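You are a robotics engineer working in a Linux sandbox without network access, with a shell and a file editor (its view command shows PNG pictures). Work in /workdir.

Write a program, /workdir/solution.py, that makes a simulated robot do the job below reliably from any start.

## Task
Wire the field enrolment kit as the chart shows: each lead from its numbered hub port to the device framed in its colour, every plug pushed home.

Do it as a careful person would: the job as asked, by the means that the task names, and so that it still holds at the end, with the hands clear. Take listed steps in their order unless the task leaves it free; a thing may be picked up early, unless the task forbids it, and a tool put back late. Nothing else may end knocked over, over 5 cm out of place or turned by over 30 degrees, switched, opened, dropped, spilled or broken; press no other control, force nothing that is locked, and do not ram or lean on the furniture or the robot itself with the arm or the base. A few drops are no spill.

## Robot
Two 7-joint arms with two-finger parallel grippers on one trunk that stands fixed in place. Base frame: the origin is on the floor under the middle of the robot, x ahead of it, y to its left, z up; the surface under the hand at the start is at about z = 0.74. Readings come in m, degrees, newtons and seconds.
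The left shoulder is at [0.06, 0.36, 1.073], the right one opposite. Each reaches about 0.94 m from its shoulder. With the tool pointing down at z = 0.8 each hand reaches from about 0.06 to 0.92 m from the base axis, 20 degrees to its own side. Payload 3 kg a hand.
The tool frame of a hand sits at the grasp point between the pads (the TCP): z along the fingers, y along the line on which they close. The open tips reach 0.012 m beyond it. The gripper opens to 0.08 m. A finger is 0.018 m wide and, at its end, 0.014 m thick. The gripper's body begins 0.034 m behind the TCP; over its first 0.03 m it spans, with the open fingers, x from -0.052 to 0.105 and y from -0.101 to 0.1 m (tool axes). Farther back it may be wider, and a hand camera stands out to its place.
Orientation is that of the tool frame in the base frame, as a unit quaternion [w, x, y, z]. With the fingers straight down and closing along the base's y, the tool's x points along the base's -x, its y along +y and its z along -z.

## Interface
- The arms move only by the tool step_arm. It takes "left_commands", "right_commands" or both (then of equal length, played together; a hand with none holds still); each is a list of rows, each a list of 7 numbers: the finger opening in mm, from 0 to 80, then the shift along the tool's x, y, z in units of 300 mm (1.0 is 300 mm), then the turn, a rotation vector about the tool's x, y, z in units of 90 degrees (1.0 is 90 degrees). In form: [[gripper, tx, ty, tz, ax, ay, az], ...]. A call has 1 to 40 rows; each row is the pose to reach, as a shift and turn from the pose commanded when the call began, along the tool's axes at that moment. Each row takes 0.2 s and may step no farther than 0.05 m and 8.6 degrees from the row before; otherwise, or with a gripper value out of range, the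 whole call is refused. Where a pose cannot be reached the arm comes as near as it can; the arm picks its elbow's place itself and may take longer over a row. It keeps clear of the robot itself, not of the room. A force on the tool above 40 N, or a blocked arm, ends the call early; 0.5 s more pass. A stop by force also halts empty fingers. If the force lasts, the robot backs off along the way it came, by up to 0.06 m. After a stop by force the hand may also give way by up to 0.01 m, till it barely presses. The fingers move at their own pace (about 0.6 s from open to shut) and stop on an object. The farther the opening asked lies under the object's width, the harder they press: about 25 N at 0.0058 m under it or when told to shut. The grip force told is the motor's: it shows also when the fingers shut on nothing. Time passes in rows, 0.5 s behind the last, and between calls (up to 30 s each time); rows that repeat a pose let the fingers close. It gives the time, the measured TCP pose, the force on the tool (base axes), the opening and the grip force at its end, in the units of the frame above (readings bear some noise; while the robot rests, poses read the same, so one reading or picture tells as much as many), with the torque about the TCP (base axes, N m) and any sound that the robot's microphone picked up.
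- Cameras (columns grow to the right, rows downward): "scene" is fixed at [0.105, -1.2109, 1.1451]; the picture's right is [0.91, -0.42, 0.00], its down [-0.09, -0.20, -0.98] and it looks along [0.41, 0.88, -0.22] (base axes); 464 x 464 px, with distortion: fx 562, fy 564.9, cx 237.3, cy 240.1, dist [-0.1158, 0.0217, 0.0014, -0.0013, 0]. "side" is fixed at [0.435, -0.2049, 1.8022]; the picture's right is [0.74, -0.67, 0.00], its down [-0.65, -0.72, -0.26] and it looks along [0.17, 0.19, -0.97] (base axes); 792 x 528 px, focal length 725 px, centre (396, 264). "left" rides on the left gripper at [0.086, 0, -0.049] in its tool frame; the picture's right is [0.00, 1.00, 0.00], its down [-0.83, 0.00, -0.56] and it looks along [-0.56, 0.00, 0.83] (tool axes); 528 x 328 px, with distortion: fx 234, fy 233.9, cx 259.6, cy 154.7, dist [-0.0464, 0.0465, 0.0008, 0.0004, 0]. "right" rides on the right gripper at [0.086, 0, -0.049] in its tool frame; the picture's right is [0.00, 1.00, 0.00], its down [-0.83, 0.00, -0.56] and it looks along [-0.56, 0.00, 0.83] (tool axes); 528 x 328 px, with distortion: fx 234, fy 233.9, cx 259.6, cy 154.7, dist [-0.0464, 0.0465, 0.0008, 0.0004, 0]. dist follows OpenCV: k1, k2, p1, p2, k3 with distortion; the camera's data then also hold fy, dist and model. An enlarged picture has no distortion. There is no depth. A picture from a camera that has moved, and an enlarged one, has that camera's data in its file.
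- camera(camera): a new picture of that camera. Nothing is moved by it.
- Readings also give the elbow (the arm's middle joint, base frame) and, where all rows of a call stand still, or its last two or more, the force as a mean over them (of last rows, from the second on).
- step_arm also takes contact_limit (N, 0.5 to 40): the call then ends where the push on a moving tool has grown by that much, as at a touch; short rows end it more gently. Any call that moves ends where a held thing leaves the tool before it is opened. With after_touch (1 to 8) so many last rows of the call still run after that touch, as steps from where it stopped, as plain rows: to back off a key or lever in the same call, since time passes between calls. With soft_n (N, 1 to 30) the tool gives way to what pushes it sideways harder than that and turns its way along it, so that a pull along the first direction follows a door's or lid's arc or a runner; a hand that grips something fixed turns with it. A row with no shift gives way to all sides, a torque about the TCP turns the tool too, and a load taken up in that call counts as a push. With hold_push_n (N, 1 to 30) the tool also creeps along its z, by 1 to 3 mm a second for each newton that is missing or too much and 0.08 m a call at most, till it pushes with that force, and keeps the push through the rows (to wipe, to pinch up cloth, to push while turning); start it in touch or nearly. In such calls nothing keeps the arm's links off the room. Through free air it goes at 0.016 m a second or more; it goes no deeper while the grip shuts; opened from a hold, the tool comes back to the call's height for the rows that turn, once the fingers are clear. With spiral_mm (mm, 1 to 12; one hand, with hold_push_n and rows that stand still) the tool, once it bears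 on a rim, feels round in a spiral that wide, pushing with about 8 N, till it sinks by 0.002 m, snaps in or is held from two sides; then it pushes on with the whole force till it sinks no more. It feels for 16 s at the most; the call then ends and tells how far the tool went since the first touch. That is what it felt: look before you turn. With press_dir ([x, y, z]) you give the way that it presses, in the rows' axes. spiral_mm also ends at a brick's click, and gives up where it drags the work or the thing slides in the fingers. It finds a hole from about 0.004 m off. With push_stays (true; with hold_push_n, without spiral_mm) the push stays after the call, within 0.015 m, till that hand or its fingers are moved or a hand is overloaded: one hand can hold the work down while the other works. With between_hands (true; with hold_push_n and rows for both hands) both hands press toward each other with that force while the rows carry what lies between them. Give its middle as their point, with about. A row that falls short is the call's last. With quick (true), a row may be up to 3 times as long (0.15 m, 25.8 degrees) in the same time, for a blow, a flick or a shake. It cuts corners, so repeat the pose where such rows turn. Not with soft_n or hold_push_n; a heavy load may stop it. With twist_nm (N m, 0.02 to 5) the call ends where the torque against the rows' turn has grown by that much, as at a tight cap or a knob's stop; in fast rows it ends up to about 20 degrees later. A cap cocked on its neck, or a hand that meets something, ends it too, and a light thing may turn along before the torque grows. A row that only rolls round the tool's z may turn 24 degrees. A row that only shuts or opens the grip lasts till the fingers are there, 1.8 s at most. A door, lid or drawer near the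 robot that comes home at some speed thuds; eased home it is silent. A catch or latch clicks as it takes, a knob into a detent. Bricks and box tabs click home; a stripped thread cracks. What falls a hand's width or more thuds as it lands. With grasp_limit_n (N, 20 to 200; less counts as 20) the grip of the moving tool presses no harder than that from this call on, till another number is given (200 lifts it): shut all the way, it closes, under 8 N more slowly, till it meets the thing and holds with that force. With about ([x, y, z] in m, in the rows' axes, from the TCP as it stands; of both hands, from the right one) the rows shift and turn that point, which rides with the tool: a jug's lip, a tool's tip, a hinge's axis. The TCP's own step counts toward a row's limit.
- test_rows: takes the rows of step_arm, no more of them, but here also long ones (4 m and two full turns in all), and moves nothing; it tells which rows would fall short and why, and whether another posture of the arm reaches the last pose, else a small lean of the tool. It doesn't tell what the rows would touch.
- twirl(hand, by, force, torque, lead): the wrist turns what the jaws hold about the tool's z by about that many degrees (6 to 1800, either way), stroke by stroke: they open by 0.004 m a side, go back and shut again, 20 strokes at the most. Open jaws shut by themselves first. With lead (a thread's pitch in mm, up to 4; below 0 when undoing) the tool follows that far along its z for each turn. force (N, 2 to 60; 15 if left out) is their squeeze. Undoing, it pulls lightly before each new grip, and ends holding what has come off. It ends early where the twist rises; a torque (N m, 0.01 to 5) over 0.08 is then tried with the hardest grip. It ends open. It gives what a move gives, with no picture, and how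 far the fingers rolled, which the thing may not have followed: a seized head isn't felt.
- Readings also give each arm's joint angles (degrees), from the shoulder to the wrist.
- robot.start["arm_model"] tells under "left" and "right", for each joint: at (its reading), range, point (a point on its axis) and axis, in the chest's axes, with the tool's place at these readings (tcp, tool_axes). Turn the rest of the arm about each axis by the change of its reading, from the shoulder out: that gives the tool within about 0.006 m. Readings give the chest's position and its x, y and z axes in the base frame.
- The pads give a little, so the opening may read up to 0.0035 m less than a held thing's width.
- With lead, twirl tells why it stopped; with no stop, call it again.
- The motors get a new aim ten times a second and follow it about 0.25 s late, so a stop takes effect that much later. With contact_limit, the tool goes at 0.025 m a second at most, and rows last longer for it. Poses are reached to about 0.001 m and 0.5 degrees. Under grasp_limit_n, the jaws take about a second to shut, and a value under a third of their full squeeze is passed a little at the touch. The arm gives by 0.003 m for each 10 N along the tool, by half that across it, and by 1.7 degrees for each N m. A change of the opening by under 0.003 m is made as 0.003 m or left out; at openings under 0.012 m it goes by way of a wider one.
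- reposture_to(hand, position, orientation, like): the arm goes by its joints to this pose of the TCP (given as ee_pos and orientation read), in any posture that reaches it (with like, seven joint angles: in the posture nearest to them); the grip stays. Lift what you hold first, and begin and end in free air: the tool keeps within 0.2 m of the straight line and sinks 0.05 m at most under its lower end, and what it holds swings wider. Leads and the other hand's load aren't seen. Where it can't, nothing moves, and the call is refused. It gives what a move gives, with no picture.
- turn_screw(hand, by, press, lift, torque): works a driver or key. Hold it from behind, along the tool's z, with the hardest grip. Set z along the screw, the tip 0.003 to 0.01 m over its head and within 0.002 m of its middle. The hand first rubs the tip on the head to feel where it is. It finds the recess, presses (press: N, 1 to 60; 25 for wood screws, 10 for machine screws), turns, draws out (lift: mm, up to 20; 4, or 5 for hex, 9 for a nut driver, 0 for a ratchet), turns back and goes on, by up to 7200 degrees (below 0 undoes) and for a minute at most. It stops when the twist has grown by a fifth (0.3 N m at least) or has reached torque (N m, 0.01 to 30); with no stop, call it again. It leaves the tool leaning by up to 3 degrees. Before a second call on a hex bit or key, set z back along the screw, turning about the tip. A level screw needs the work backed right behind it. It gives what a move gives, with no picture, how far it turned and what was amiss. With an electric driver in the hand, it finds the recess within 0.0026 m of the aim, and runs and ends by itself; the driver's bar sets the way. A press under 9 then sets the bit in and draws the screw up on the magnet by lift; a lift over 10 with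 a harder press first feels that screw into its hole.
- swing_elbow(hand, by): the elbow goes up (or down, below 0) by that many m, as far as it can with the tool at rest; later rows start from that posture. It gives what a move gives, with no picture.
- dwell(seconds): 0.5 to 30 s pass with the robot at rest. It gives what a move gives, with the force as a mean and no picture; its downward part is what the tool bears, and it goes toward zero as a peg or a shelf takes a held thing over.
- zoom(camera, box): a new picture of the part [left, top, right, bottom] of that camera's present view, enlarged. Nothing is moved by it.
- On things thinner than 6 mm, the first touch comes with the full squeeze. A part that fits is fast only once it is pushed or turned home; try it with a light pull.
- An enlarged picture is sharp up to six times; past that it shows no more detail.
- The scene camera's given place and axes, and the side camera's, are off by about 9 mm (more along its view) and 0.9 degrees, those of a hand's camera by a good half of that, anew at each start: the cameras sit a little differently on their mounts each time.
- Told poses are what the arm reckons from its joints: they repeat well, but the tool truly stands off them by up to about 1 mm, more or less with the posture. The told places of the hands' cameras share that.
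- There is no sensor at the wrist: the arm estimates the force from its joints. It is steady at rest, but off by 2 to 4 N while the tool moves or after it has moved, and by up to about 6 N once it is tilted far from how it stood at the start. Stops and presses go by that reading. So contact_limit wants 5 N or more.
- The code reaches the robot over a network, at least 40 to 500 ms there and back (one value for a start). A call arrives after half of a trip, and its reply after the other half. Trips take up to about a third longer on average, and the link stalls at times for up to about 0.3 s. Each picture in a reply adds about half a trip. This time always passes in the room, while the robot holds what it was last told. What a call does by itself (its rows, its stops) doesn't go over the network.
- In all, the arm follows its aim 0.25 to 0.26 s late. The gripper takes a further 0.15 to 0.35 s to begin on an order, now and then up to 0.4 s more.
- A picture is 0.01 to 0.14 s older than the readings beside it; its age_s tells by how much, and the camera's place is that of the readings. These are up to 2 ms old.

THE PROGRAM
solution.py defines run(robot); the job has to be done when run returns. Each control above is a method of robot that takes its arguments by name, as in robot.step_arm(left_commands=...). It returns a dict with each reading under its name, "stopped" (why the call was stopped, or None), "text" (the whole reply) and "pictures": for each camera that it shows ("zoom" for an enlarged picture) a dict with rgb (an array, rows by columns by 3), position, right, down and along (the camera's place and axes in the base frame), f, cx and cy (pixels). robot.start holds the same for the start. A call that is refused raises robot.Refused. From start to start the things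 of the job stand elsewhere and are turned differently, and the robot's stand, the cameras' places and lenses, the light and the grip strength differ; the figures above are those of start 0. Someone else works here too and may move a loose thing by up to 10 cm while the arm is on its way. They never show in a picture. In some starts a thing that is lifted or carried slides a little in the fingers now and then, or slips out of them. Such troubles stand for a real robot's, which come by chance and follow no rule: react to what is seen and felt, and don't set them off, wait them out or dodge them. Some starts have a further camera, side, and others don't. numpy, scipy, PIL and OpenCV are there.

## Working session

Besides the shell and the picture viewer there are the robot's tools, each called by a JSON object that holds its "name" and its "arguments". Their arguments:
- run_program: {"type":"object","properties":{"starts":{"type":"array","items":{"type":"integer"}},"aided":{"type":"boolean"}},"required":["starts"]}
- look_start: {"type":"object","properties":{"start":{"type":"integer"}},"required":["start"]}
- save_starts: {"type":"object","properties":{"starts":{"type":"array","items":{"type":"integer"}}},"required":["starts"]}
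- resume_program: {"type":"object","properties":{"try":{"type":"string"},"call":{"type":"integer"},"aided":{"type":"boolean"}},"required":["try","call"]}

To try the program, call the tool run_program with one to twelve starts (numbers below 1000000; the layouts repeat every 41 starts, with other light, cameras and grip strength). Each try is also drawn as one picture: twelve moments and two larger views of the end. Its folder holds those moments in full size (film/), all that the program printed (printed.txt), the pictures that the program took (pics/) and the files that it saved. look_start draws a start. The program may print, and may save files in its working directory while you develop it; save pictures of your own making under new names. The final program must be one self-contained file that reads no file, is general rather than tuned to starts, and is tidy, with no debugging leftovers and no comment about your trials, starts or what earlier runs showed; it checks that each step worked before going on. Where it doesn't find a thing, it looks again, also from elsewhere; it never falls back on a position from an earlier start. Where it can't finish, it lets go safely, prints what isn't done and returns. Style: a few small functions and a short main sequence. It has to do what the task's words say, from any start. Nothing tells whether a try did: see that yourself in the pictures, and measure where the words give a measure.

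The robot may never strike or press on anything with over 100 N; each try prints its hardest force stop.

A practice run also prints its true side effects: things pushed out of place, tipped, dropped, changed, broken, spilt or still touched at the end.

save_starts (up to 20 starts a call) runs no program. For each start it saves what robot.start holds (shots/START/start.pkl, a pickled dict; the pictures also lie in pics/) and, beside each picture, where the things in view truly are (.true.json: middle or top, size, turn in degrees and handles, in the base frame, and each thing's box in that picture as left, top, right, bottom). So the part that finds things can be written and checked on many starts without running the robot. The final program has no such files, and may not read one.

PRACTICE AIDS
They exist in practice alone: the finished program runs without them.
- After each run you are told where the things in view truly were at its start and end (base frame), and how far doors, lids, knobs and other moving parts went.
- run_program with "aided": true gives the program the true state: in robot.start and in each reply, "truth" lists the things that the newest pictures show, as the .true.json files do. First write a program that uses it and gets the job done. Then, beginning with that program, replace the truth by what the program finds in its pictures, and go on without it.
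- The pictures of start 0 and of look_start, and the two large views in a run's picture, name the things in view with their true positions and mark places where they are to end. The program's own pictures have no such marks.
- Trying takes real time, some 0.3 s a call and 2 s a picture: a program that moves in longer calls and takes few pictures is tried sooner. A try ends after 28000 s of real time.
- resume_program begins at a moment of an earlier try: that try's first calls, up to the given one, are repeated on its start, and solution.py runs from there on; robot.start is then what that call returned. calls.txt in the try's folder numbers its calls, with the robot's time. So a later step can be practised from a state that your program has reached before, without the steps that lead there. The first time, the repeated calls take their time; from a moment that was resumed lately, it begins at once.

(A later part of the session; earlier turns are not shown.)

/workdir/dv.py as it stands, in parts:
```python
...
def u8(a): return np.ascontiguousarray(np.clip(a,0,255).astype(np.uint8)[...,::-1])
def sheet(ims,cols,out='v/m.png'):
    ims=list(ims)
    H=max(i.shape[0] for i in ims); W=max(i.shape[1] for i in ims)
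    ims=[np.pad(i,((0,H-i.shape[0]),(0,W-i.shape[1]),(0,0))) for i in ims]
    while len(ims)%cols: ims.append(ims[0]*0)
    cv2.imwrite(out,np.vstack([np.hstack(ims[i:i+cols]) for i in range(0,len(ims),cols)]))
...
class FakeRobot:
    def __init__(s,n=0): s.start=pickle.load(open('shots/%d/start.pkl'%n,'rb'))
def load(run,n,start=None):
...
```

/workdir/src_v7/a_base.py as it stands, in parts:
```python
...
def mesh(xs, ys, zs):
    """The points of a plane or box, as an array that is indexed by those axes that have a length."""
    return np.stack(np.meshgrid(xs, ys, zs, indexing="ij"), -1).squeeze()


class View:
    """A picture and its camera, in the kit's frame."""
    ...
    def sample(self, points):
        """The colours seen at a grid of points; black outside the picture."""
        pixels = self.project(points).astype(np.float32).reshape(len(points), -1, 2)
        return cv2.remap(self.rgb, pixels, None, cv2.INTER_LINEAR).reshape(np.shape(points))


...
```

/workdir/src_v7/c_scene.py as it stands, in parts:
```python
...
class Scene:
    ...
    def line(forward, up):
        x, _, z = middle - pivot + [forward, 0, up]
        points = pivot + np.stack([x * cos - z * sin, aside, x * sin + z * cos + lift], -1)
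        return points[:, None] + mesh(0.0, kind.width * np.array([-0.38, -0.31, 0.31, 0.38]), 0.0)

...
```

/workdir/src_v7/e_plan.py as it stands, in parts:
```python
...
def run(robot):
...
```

View /workdir/v/m.png

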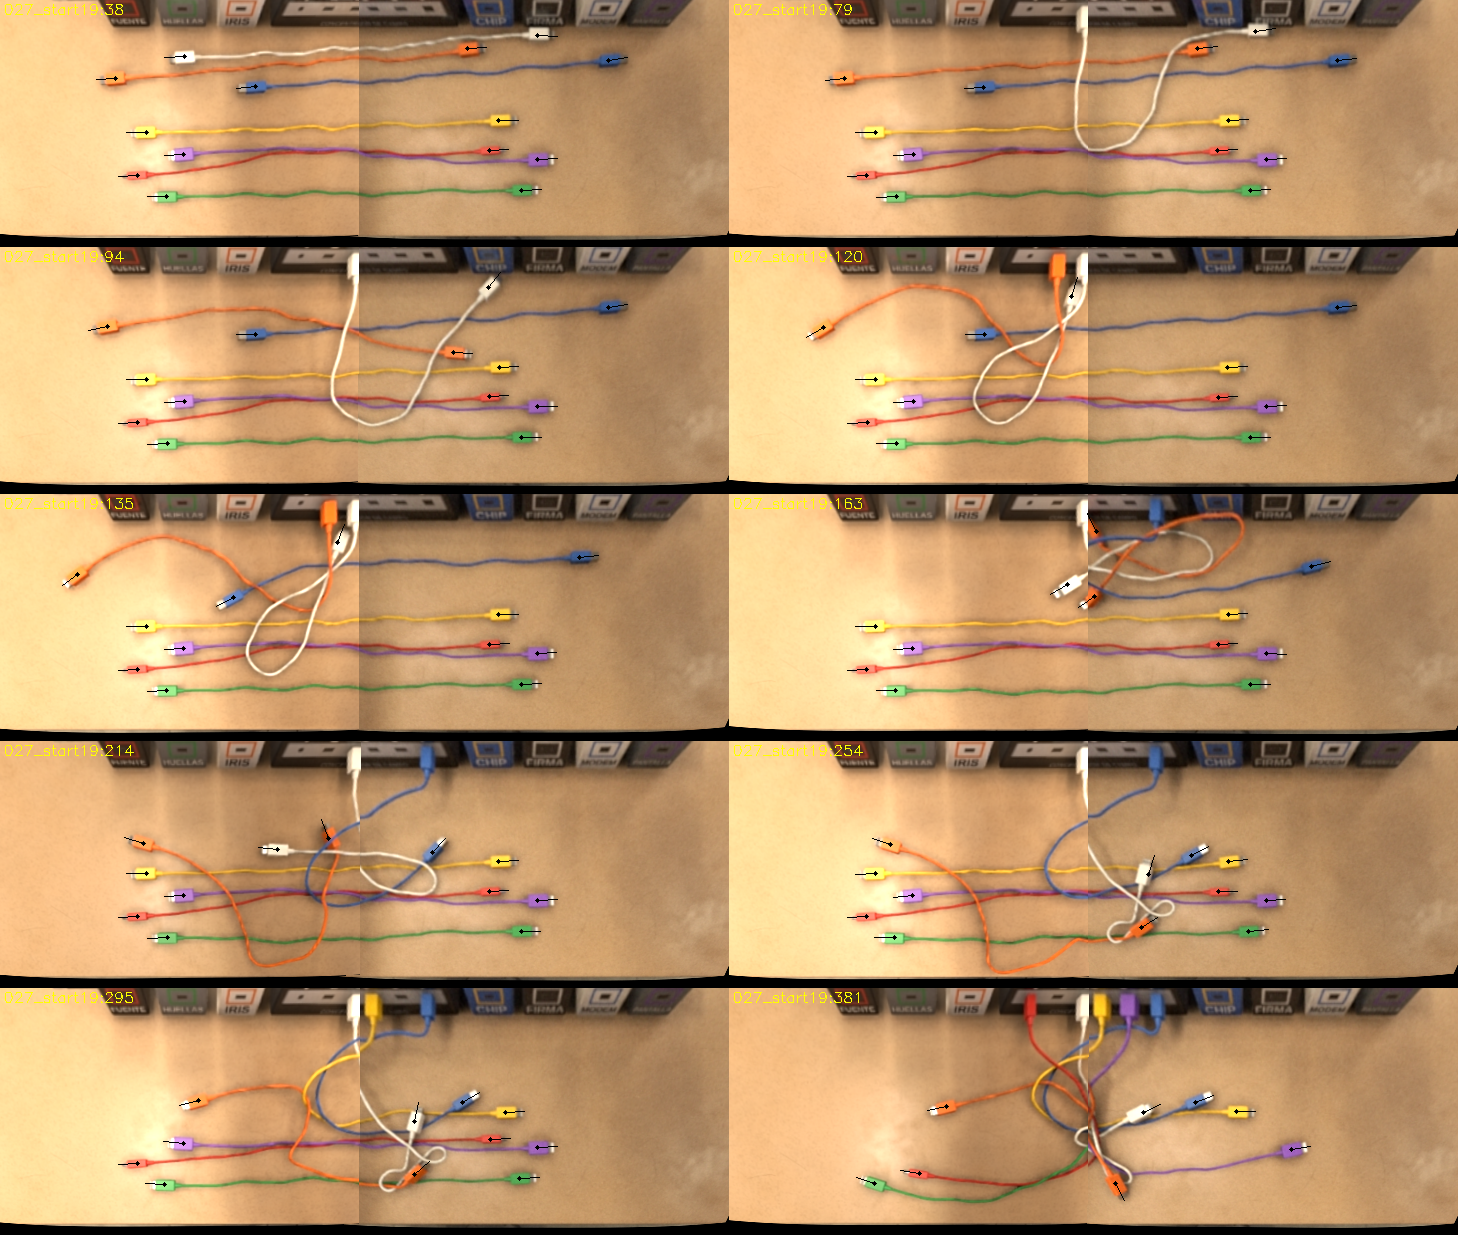

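```bash
cd /workdir && cat > t_drag.py <<'EOF'
"steps in which other leads' plugs were dragged far"
import sys,re
from dv import *
num=lambda f:int(f.split('/')[-1][1:].split('_')[0].split('.')[0])
tot=0;big=[]
for r in sorted(sum([glob.glob('runs/%s*'%a) for a in sys.argv[1:]],[])):
    ss=sorted(map(num,glob.glob(r+'/s[0-9]*.pkl')))
    H={}
    for l in open(r+'/log.txt'):
        m=re.match(r'\[(\d+) .*\] handle (\w+)\((\S+) (\S+) (\S+) \S+ (\w+)',l)
        if m: H[int(m[1])]=m.groups()[1:]
    st={n:pickle.load(open(r+'/s%03d.pkl'%n,'rb')) for n in ss}; out=[]
    for a,b in zip(ss,ss[1:]):
        if a not in H: continue
        tot+=1; h=H[a]; moved=[]
        for p in st[a]['plugs']:
            q=[q for q in st[b]['plugs'] if q[0]==p[0]]
            if p[0][:3]==h[0] or not q or p[4]<.7: continue
            d=min(np.hypot(x[1]-p[1],x[2]-p[2]) for x in q)
            if d>.1: moved.append('%s%.0f'%(p[0][:3],d*100))
        if moved: out.append('%d:%s-%s%s[%s]'%(a,h[0],h[4][:3],'' if len(st[b]['done'])>len(st[a]['done']) else '~',' '.join(moved)))
    print(r[5:],len(H),' '.join(out[:5]))
EOF
python3 t_drag.py 025 027
```

```text
025_start11 19 
025_start12 39 140:ora-hub~[whi17 blu11]
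025_start14 23 255:pur-hub~[gre54]
025_start19 42 
025_start2 25 156:blu-hub[ora11]
025_start25 25 131:ora-hub~[whi24] 184:blu-hub[ora26]
025_start37 70 390:whi-dev[gre12] 1077:pur-dev~[yel11]
025_start38 27 38:red-dev~[yel20] 100:ora-hub~[red54] 335:yel-hub~[whi42]
025_start6 35 
025_start7 47 212:red-hub~[ora34] 290:yel-hub[red21] 465:ora-dev~[red15] 797:red-dev[yel13]
025_start8 31 193:yel-hub[ora10] 238:pur-hub~[ora13 yel52]
025_start9 39 
027_start12 35 153:ora-hub~[whi23 blu18]
027_start14 26 178:ora-hub[yel31 blu28] 343:yel-dev~[pur10]
027_start15 31 
027_start17 35 258:blu-hub[ora26] 284:red-hub[ora19 blu29] 324:gre-hub[ora18]
027_start18 40 343:yel-hub[blu19] 452:pur-dev~[whi24] 479:yel-dev[whi25] 511:ora-dev~[whi25]
027_start19 53 94:ora-hub[whi23] 135:blu-hub~[ora44] 194:ora-hub~[blu24] 214:ora-hub~[whi24] 254:yel-hub[ora12]
027_start20 19 
027_start21 23 149:ora-hub[blu31]
027_start22 30 91:whi-hub~[yel46] 361:blu-dev~[yel29] 375:ora-dev[yel29] 431:blu-dev~[red22] 445:red-dev~[blu10]
027_start37 35 207:blu-hub[ora15] 291:pur-hub[red27] 532:red-dev~[gre13] 860:red-dev[pur12]
027_start7 32 238:red-hub[yel12] 304:yel-hub[red15] 561:whi-dev[ora13]
027_start8 21 
```

```bash
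cd /workdir && cat > pairs.py <<'EOF'
"pairs.py scale RUN:call ...: before and after"
import sys,glob,subprocess
num=lambda f:int(f.split('/')[-1][1:].split('.')[0]); out=[]
for a in sys.argv[2:]:
    r,n=a.split(':'); ss=sorted(map(num,glob.glob('runs/%s/s[0-9]*.pkl'%r))); out+=[a,'%s:%d'%(r,min(s for s in ss if s>int(n)))]
subprocess.run(['python3','ends.py',sys.argv[1]]+out)
EOF
python3 pairs.py 0.6 027_start12:153 027_start14:178 027_start21:149 027_start22:91 027_start37:207 027_start37:291 027_start18:343 027_start7:238; for a in 12:153 14:178 21:149 22:91 37:207 37:291 18:343 7:238; do python3 sm.py 027_start${a%:*} | grep "^   ${a#*:} "; done
```

```text
   153 ora(-130 -192 91) hub  r p14 b10 s0 op16.5 h-2.5/-8 h-0.5/0 FORCE FAIL lay-136,60,89
   178 ora(-108 -267 -86) hub  r p14 b6 s0 op16.3 h1.0/8 IN
   149 ora(-161 -165 -90) hub  l p14 b6 s0 op16.1 h0.5/0 IN
   91 whi(-55 269 79) hub  l p25 b0 s-90 op28.6 lay-217,225,100
   207 blu(-130 170 92) hub  r p14 b6 s0 op14.1 h0.0/-1 IN
   291 pur(-196 120 85) hub  r p14 b6 s0 op19.0 h0.3/0 IN
   343 yel(-149 269 90) hub  l p14 b6 s0 op16.2 h0.5/0 IN
   238 red(-148 -169 -89) hub  l p14 b6 s0 op11.0 h0.8/5 IN
```

View /workdir/v/m.png

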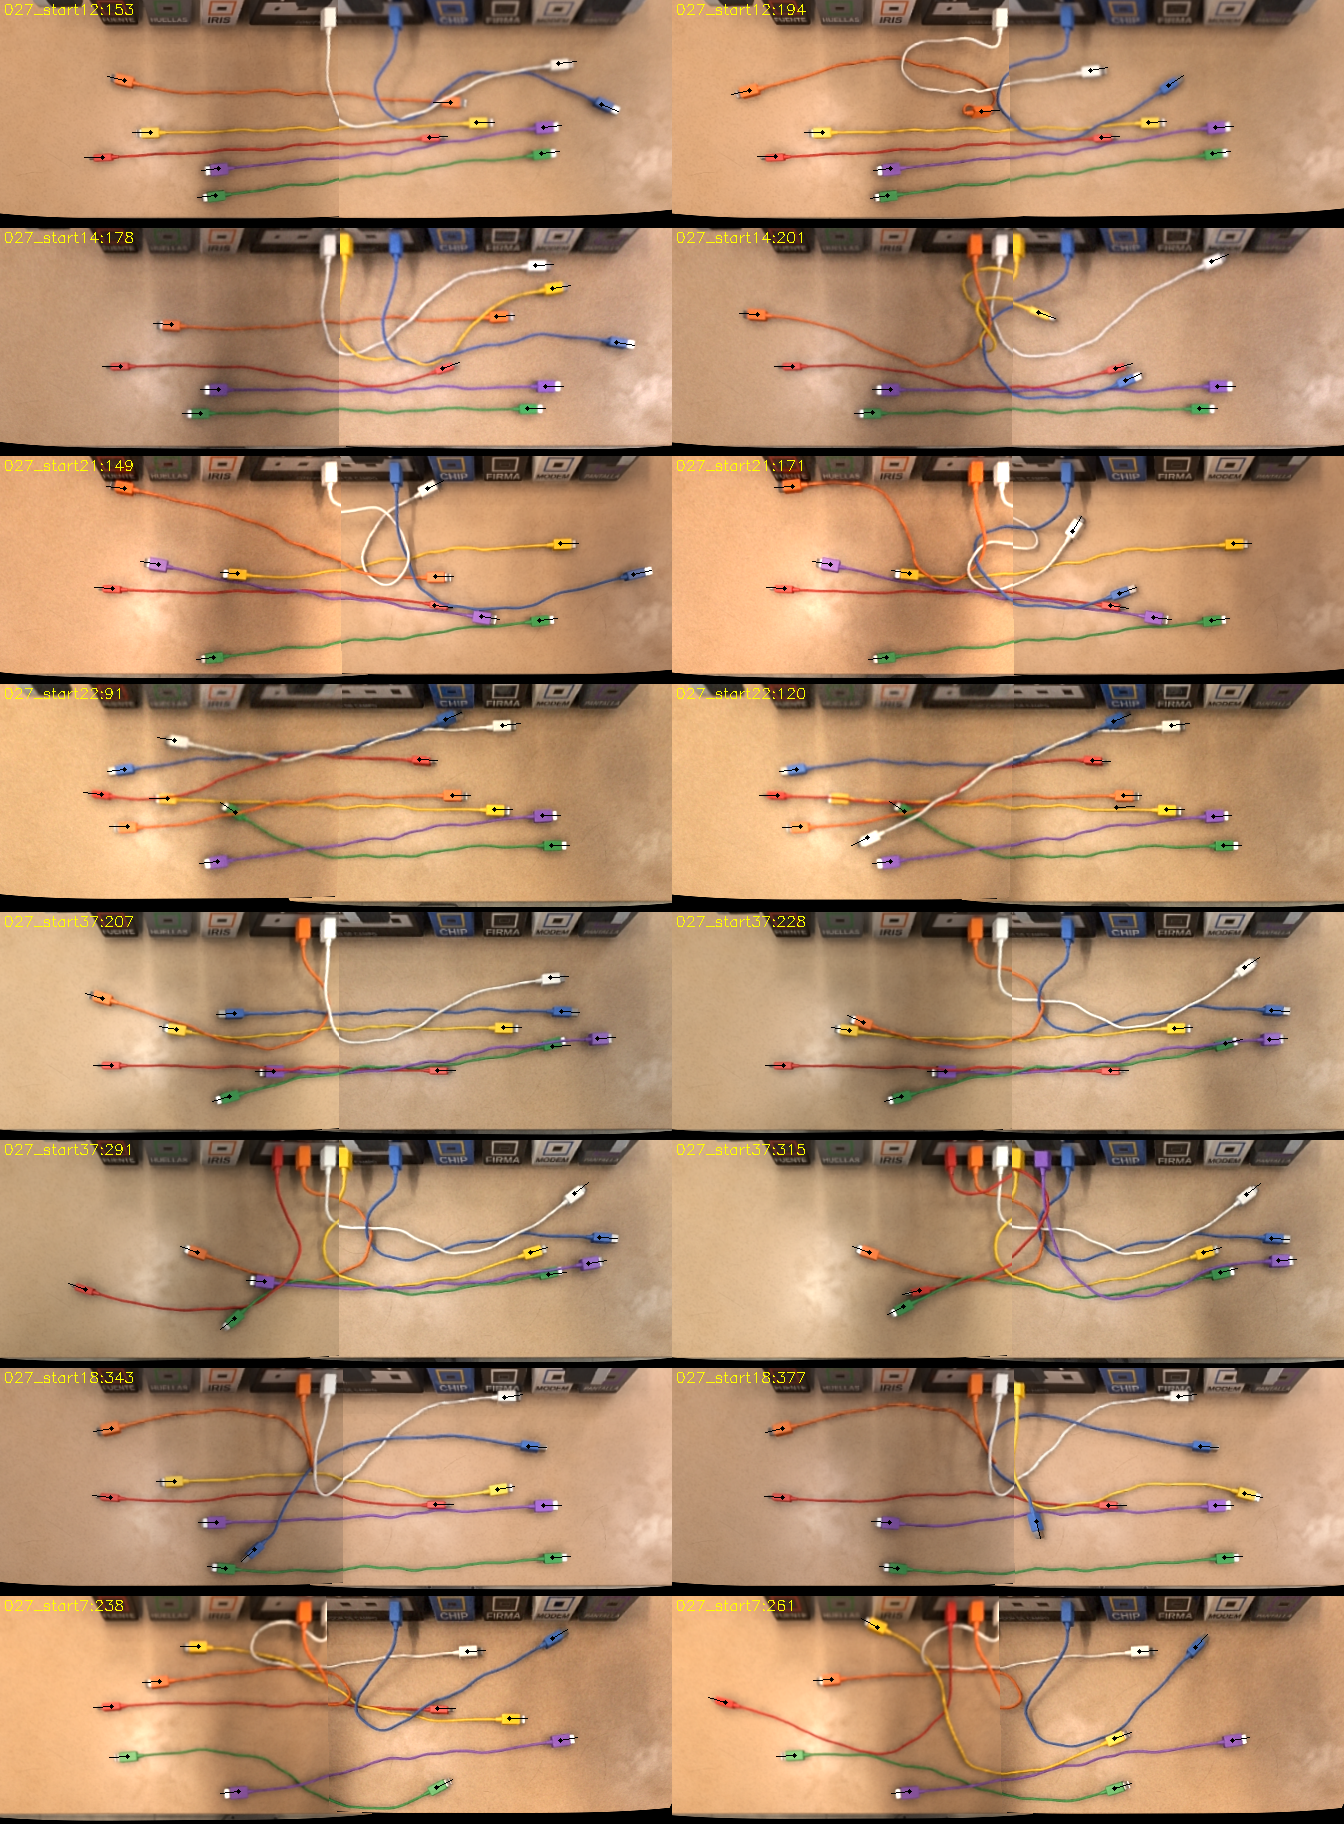

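```bash
cd /workdir && python3 - <<'EOF'
from dv import *
ims=[]
for n in (0,8,11,19,37,22):
    st=pickle.load(open('shots/%d/start.pkl'%n,'rb')) if glob.glob('shots/%d/start.pkl'%n) else None
    r=sorted(glob.glob('runs/02*_start%d'%n))
    if not r: continue
    s=pickle.load(open(sorted(glob.glob(r[-1]+'/s[0-9]*.pkl'))[0],'rb')); fr=s['hands'][0][1]
    v=S.View(st['pictures']['scene'],fr,np.zeros(6))
    P=S.mesh(np.arange(.5,-.45,-.003),np.arange(1,-1,-.003),0.0); im=v.sample(P)
    if 'side' in st['pictures']:
        w=S.View(st['pictures']['side'],fr,np.zeros(6)).sample(P); im=np.where(w.sum(2,keepdims=True)>0,w,im)
    im=u8(im)
    for y in (-.7,-.6,-.5,0,.5,.6,.7): cv2.line(im,(int((1-y)/.003),0),(int((1-y)/.003),400),(0,255,0),1)
    cv2.putText(im,'%d %s'%(n,fr.round(2)),(3,14),0,.5,(0,255,255),1); ims.append(im)
sheet(ims,2)
EOF
```

```text
(no output)
```

View /workdir/v/m.png

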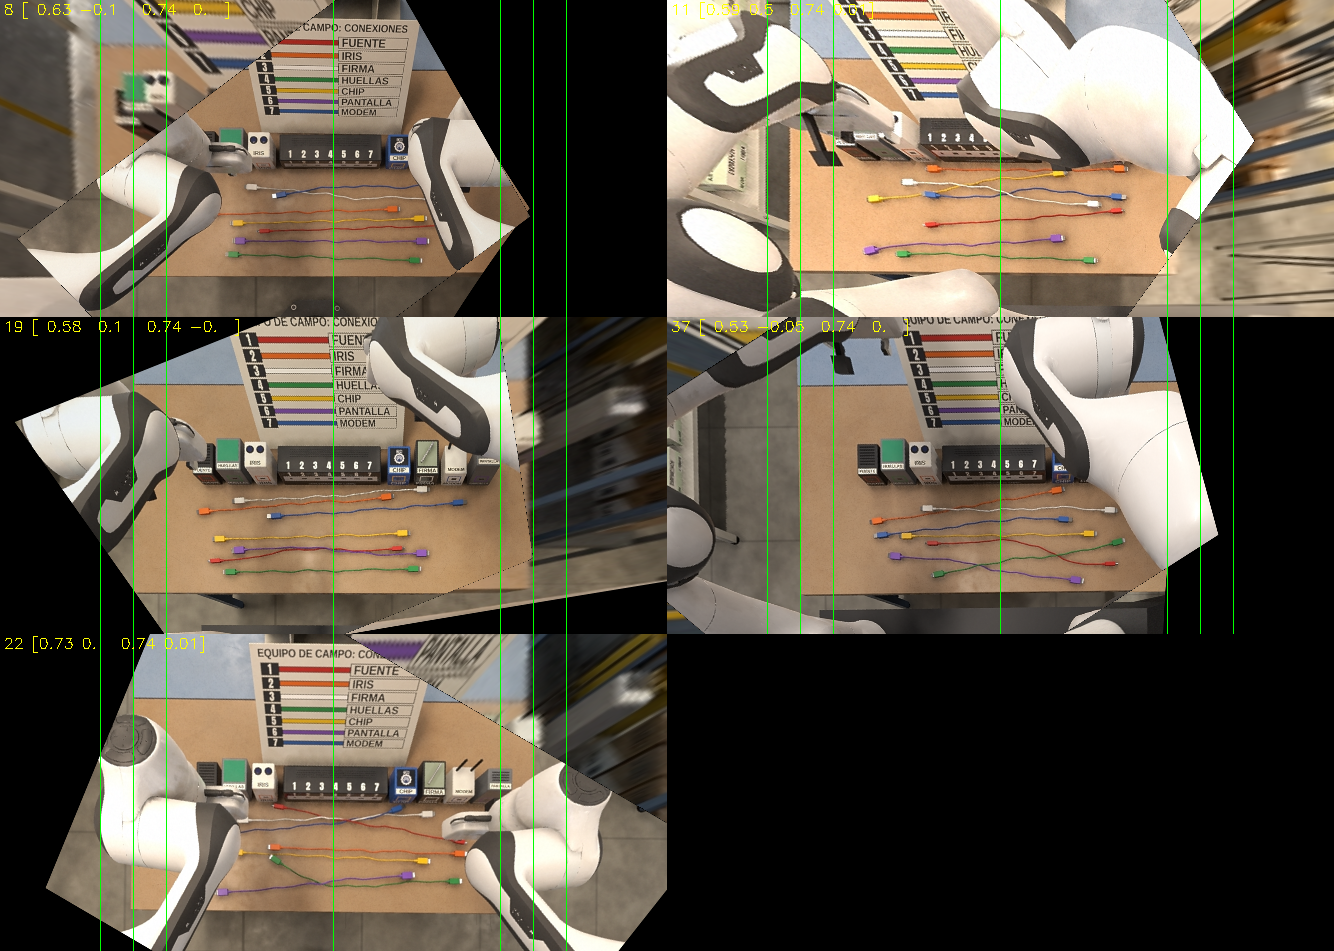

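```bash
cd /workdir && wc -l src/*.py && cat src/a_base.py
```

```text
  207 src/a_base.py
  188 src/b_kit.py
  178 src/c_scene.py
  435 src/d_act.py
  153 src/e_plan.py
   25 src/exp1.py
   35 src/exp2.py
   30 src/exp3.py
    7 src/exp4.py
   18 src/exp5.py
   36 src/exp6.py
    1 src/m_rake.py
  104 src/xdev.py
   21 src/xexp.py
    1 src/xstate.py
 1439 total
"""Wire the enrolment kit: each lead from its numbered hub port to the device framed in its colour.

Places are given in the kit's frame (m): x = 0 on the kit's face and negative in front of it,
y = 0 at the hub's middle port, z = 0 on the table. A hand's pose is (x, y, z, yaw, pitch, roll):
yaw 0 looks at the kit, and a positive pitch leans the hand back over the cord of a held plug.
"""
import contextlib
import copy
import itertools
from collections import Counter, namedtuple

import cv2
import numpy as np
from scipy import ndimage, optimize
from scipy.spatial.transform import Rotation

TABLE_Z = 0.74
TABLE_EDGE = -0.323
PORT_Z = 0.04
PORT_Y = 0.038 * np.arange(3, -4, -1)
CAMERA_AT = np.array([0.086, 0.0, -0.049])
CAMERA_ALONG = np.array([-0.56, 0.0, 0.83])
ELBOW_ON_TOP = [0, 10, 0, 120, 0, 60, 0]

# A lead's tint (see chroma), its plugs' size and the height of its device.
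Kind = namedtuple("Kind", "tint width height tip device")
KINDS = {
    "red": Kind(0.57 - 0.39j, 0.012, 0.012, 0.010, 0.063),
    "orange": Kind(0.62 - 0.09j, 0.017, 0.011, 0.009, 0.101),
    "yellow": Kind(0.53 + 0.32j, 0.017, 0.011, 0.009, 0.068),
    "green": Kind(-0.30 + 0.44j, 0.017, 0.011, 0.009, 0.086),
    "white": Kind(-0.26 - 0.02j, 0.017, 0.011, 0.009, 0.066),
    "blue": Kind(-0.83 - 0.19j, 0.015, 0.013, 0.013, 0.071),
    "purple": Kind(-0.53 - 0.39j, 0.020, 0.0125, 0.009, 0.111),
}
HUB_HEIGHT = 0.076
HALF_BODY = 0.015
CORD_SPAN = 0.5
CORD_WIDTH = 0.005
MOST_ATTEMPTS = 18
Plug = namedtuple("Plug", "colour x y heading score")
UNSEEN = -1


# ---------------------------------------------------------------- geometry

def turn(axis, degrees):
    cos, sin = direction(degrees)
    return np.roll([[1.0, 0.0, 0.0], [0.0, cos, -sin], [0.0, sin, cos]], "xyz".index(axis), (0, 1))


def tool_axes(yaw, pitch, roll=0.0):
    return turn("z", yaw) @ turn("x", roll) @ turn("y", -pitch) @ np.diag([-1.0, 1.0, -1.0])


def wrap(degrees):
    return (degrees + 180.0) % 360.0 - 180.0


def direction(degrees):
    return np.array([np.cos(np.radians(degrees)), np.sin(np.radians(degrees))])


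def bearing(vector):
    return np.degrees(np.arctan2(vector[1], vector[0]))


def extent(change):
    """The size of a change of pose, with a degree counted as a millimetre."""
    return np.linalg.norm(change * [1, 1, 1, 0.001, 0.001, 0.001])


def aim(target, yaw, pitch, distance):
    """The pose in which the hand's camera looks at a point from this distance."""
    return np.array([*(target - tool_axes(yaw, pitch) @ (CAMERA_AT + distance * CAMERA_ALONG)), yaw, pitch, 0.0])


def mesh(xs, ys, zs):
    """The points of a plane or box, as an array that is indexed by those axes that have a length."""
    return np.stack(np.meshgrid(xs, ys, zs, indexing="ij"), -1).squeeze()


class View:
    """A picture and its camera, in the kit's frame."""

    def __init__(self, picture, frame, mount):
        self.picture = picture
        self.rgb = np.asarray(picture["rgb"], np.float32)
        axes = np.stack([picture[key] for key in ("right", "down", "along")], 1)
        to_kit = turn("z", -frame[3])
        self.origin = to_kit @ (picture["position"] + axes @ mount[:3] - frame[:3])
        self.axes = to_kit @ axes @ Rotation.from_rotvec(mount[3:], degrees=True).as_matrix()

    def project(self, points):
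        picture, local = self.picture, (np.asarray(points) - self.origin) @ self.axes
        depth = np.maximum(local[..., 2], 1e-3)
        x, y = np.clip(local[..., 0] / depth, -1.6, 1.6), np.clip(local[..., 1] / depth, -1.6, 1.6)
        if "dist" in picture:
            k1, k2, p1, p2, k3 = picture["dist"]
            r2 = x * x + y * y
            gain = 1 + r2 * (k1 + r2 * (k2 + r2 * k3))
            x, y = (x * gain + 2 * p1 * x * y + p2 * (r2 + 2 * x * x),
                    y * gain + 2 * p2 * x * y + p1 * (r2 + 2 * y * y))
        return np.stack([picture["cx"] + picture["f"] * x,
                         picture["cy"] + picture.get("fy", picture["f"]) * y], -1)

    def sample(self, points):
        """The colours seen at a grid of points; black outside the picture."""
        pixels = self.project(points).astype(np.float32).reshape(len(points), -1, 2)
        return cv2.remap(self.rgb, pixels, None, cv2.INTER_LINEAR).reshape(np.shape(points))


# ---------------------------------------------------------------- the hands

class Hand:
    """One arm, with its own estimate of the kit's frame and of its camera's mounting error."""

    def __init__(self, robot, name):
        self.robot, self.name, self.reply = robot, name, robot.start
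        self.side = 1 if name == "left" else -1
        self.shoulder = np.add(robot.start["chest position"], robot.start["arm_model"][name]["point"][0])
        self.frame = np.array([0.0, 0.0, TABLE_Z, 0.0])
        self.mount = np.zeros(6)
        self.grip = 80
        self.pose = self.measured(0.0)
        self.snapped = False

    def reading(self, key):
        return np.array(self.reply[f"{self.name}_{key}"])

    def measured(self, near=None):
        """The pose as read, with its yaw within half a turn of the given or else the commanded one."""
        near, to_kit = self.pose[3] if near is None else near, turn("z", -self.frame[3])
        axes = to_kit @ Rotation.from_quat(np.roll(self.reading("orientation"), -1)).as_matrix()
        yaw, roll, pitch = Rotation.from_matrix(axes @ tool_axes(0, 0)).as_euler("ZXY", degrees=True)
        place = to_kit @ (self.reading("ee_pos") - self.frame[:3])
        return np.array([*place, near + wrap(yaw - near), -pitch, roll])

    def set_frame(self, frame):
        self.frame = np.array(frame)
        self.pose = self.measured()

    def spare_reach(self, pose):
        """How far (m) this pose lies within the arm's stretch and its wrist's range; negative if out of reach."""
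        to_base = turn("z", self.frame[3])
        along = to_base @ tool_axes(*pose[3:])[:, 2]
        span = self.frame[:3] + to_base @ pose[:3] - 0.207 * along - self.shoulder
        rise = span @ along
        yaw = self.side * (pose[3] + self.frame[3] - bearing(span))
        out = np.linalg.norm(span - rise * along) - 0.088
        stretch = np.hypot(rise, out)
        bend = np.degrees(np.arctan2(out, rise) - np.arccos(min((stretch + 0.0478 / stretch) / 0.786, 1)))
        return min(0.712 - stretch, stretch - 0.225, 0.002 * min(124 - yaw, 160 + yaw, 2 * (16 + bend)))

    def rows(self, path):
        axes = tool_axes(*self.pose[3:])
        return [[float(self.grip), *((pose[:3] - self.pose[:3]) @ axes / 0.3).tolist(),
                 *(Rotation.from_matrix(axes.T @ tool_axes(*pose[3:])).as_rotvec(degrees=True) / 90).tolist()]
                for pose in path]

    def move(self, *waypoints, grip=None, step=0.045, hold=0, touching=False, **options):
        """Go through the waypoints (poses, or their first numbers). Returns False if the arm was stopped."""
        self.grip = self.grip if grip is None else grip
        path = [self.pose]
        for waypoint in waypoints:
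            change = np.concatenate([waypoint, path[-1][len(waypoint):]]) - path[-1]
            count = int(max(np.linalg.norm(change[:3]) / step, np.linalg.norm(change[3:]) / 8) + 1)
            path += [path[-1] + change * (k + 1) / count for k in range(count)]
        path = path[1:] + [path[-1]] * hold
        for first in range(0, len(path), 40):
            part = path[first:first + 40]
            self.reply = self.robot.step_arm(**{f"{self.name}_commands": self.rows(part)}, **options)
            self.snapped |= "snap" in self.reply["text"].partition("heard")[2]
            error = self.measured((self.pose[3] + part[-1][3]) / 2) - part[-1]
            lost = self.reply["stopped"] or (not touching and extent(error) > 0.004)
            self.pose = part[-1] + error * (1.0 if lost else 0.0 if touching else 0.4)
            if lost:
                break
        return not self.reply["stopped"]

    def shift(self, dx=0.0, dy=0.0, dz=0.0, **options):
        return self.move(self.pose[:3] + [dx, dy, dz], **options)

    def look(self, box=None):
        """A picture from the hand's camera, enlarged if a box is given."""
        if box is None:
            picture = self.robot.camera(camera=self.name)["pictures"][self.name]
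        else:
            picture = self.robot.zoom(camera=self.name, box=[int(edge) for edge in box])["pictures"]["zoom"]
        return View(picture, self.frame, self.mount)

    def off_by(self, pose):
        return extent(self.measured() - pose)

    def unwind(self):
        """Rise into free air and bring the arm's elbow back on top."""
        self.move([*self.pose[:2], max(self.pose[2], 0.15)], [min(self.pose[0], -0.2), self.pose[1], 0.27, 0, 0, 0])
        with contextlib.suppress(self.robot.Refused):
            self.reply = self.robot.reposture_to(hand=self.name, position=(self.shoulder + [0.42, 0, 0]).tolist(),
                                                 orientation=[0, 0, 1, 0], like=ELBOW_ON_TOP)
            self.pose = self.measured(0.0)

    def park(self):
        place = turn("z", -self.frame[3]) @ (self.shoulder + [0.42, 0.34 * self.side, -0.1] - self.frame[:3])
        if np.linalg.norm(place - self.pose[:3]) > 0.02:
            self.move([*self.pose[:2], max(self.pose[2], 0.15)], [*place, 0, 0, 0])
```

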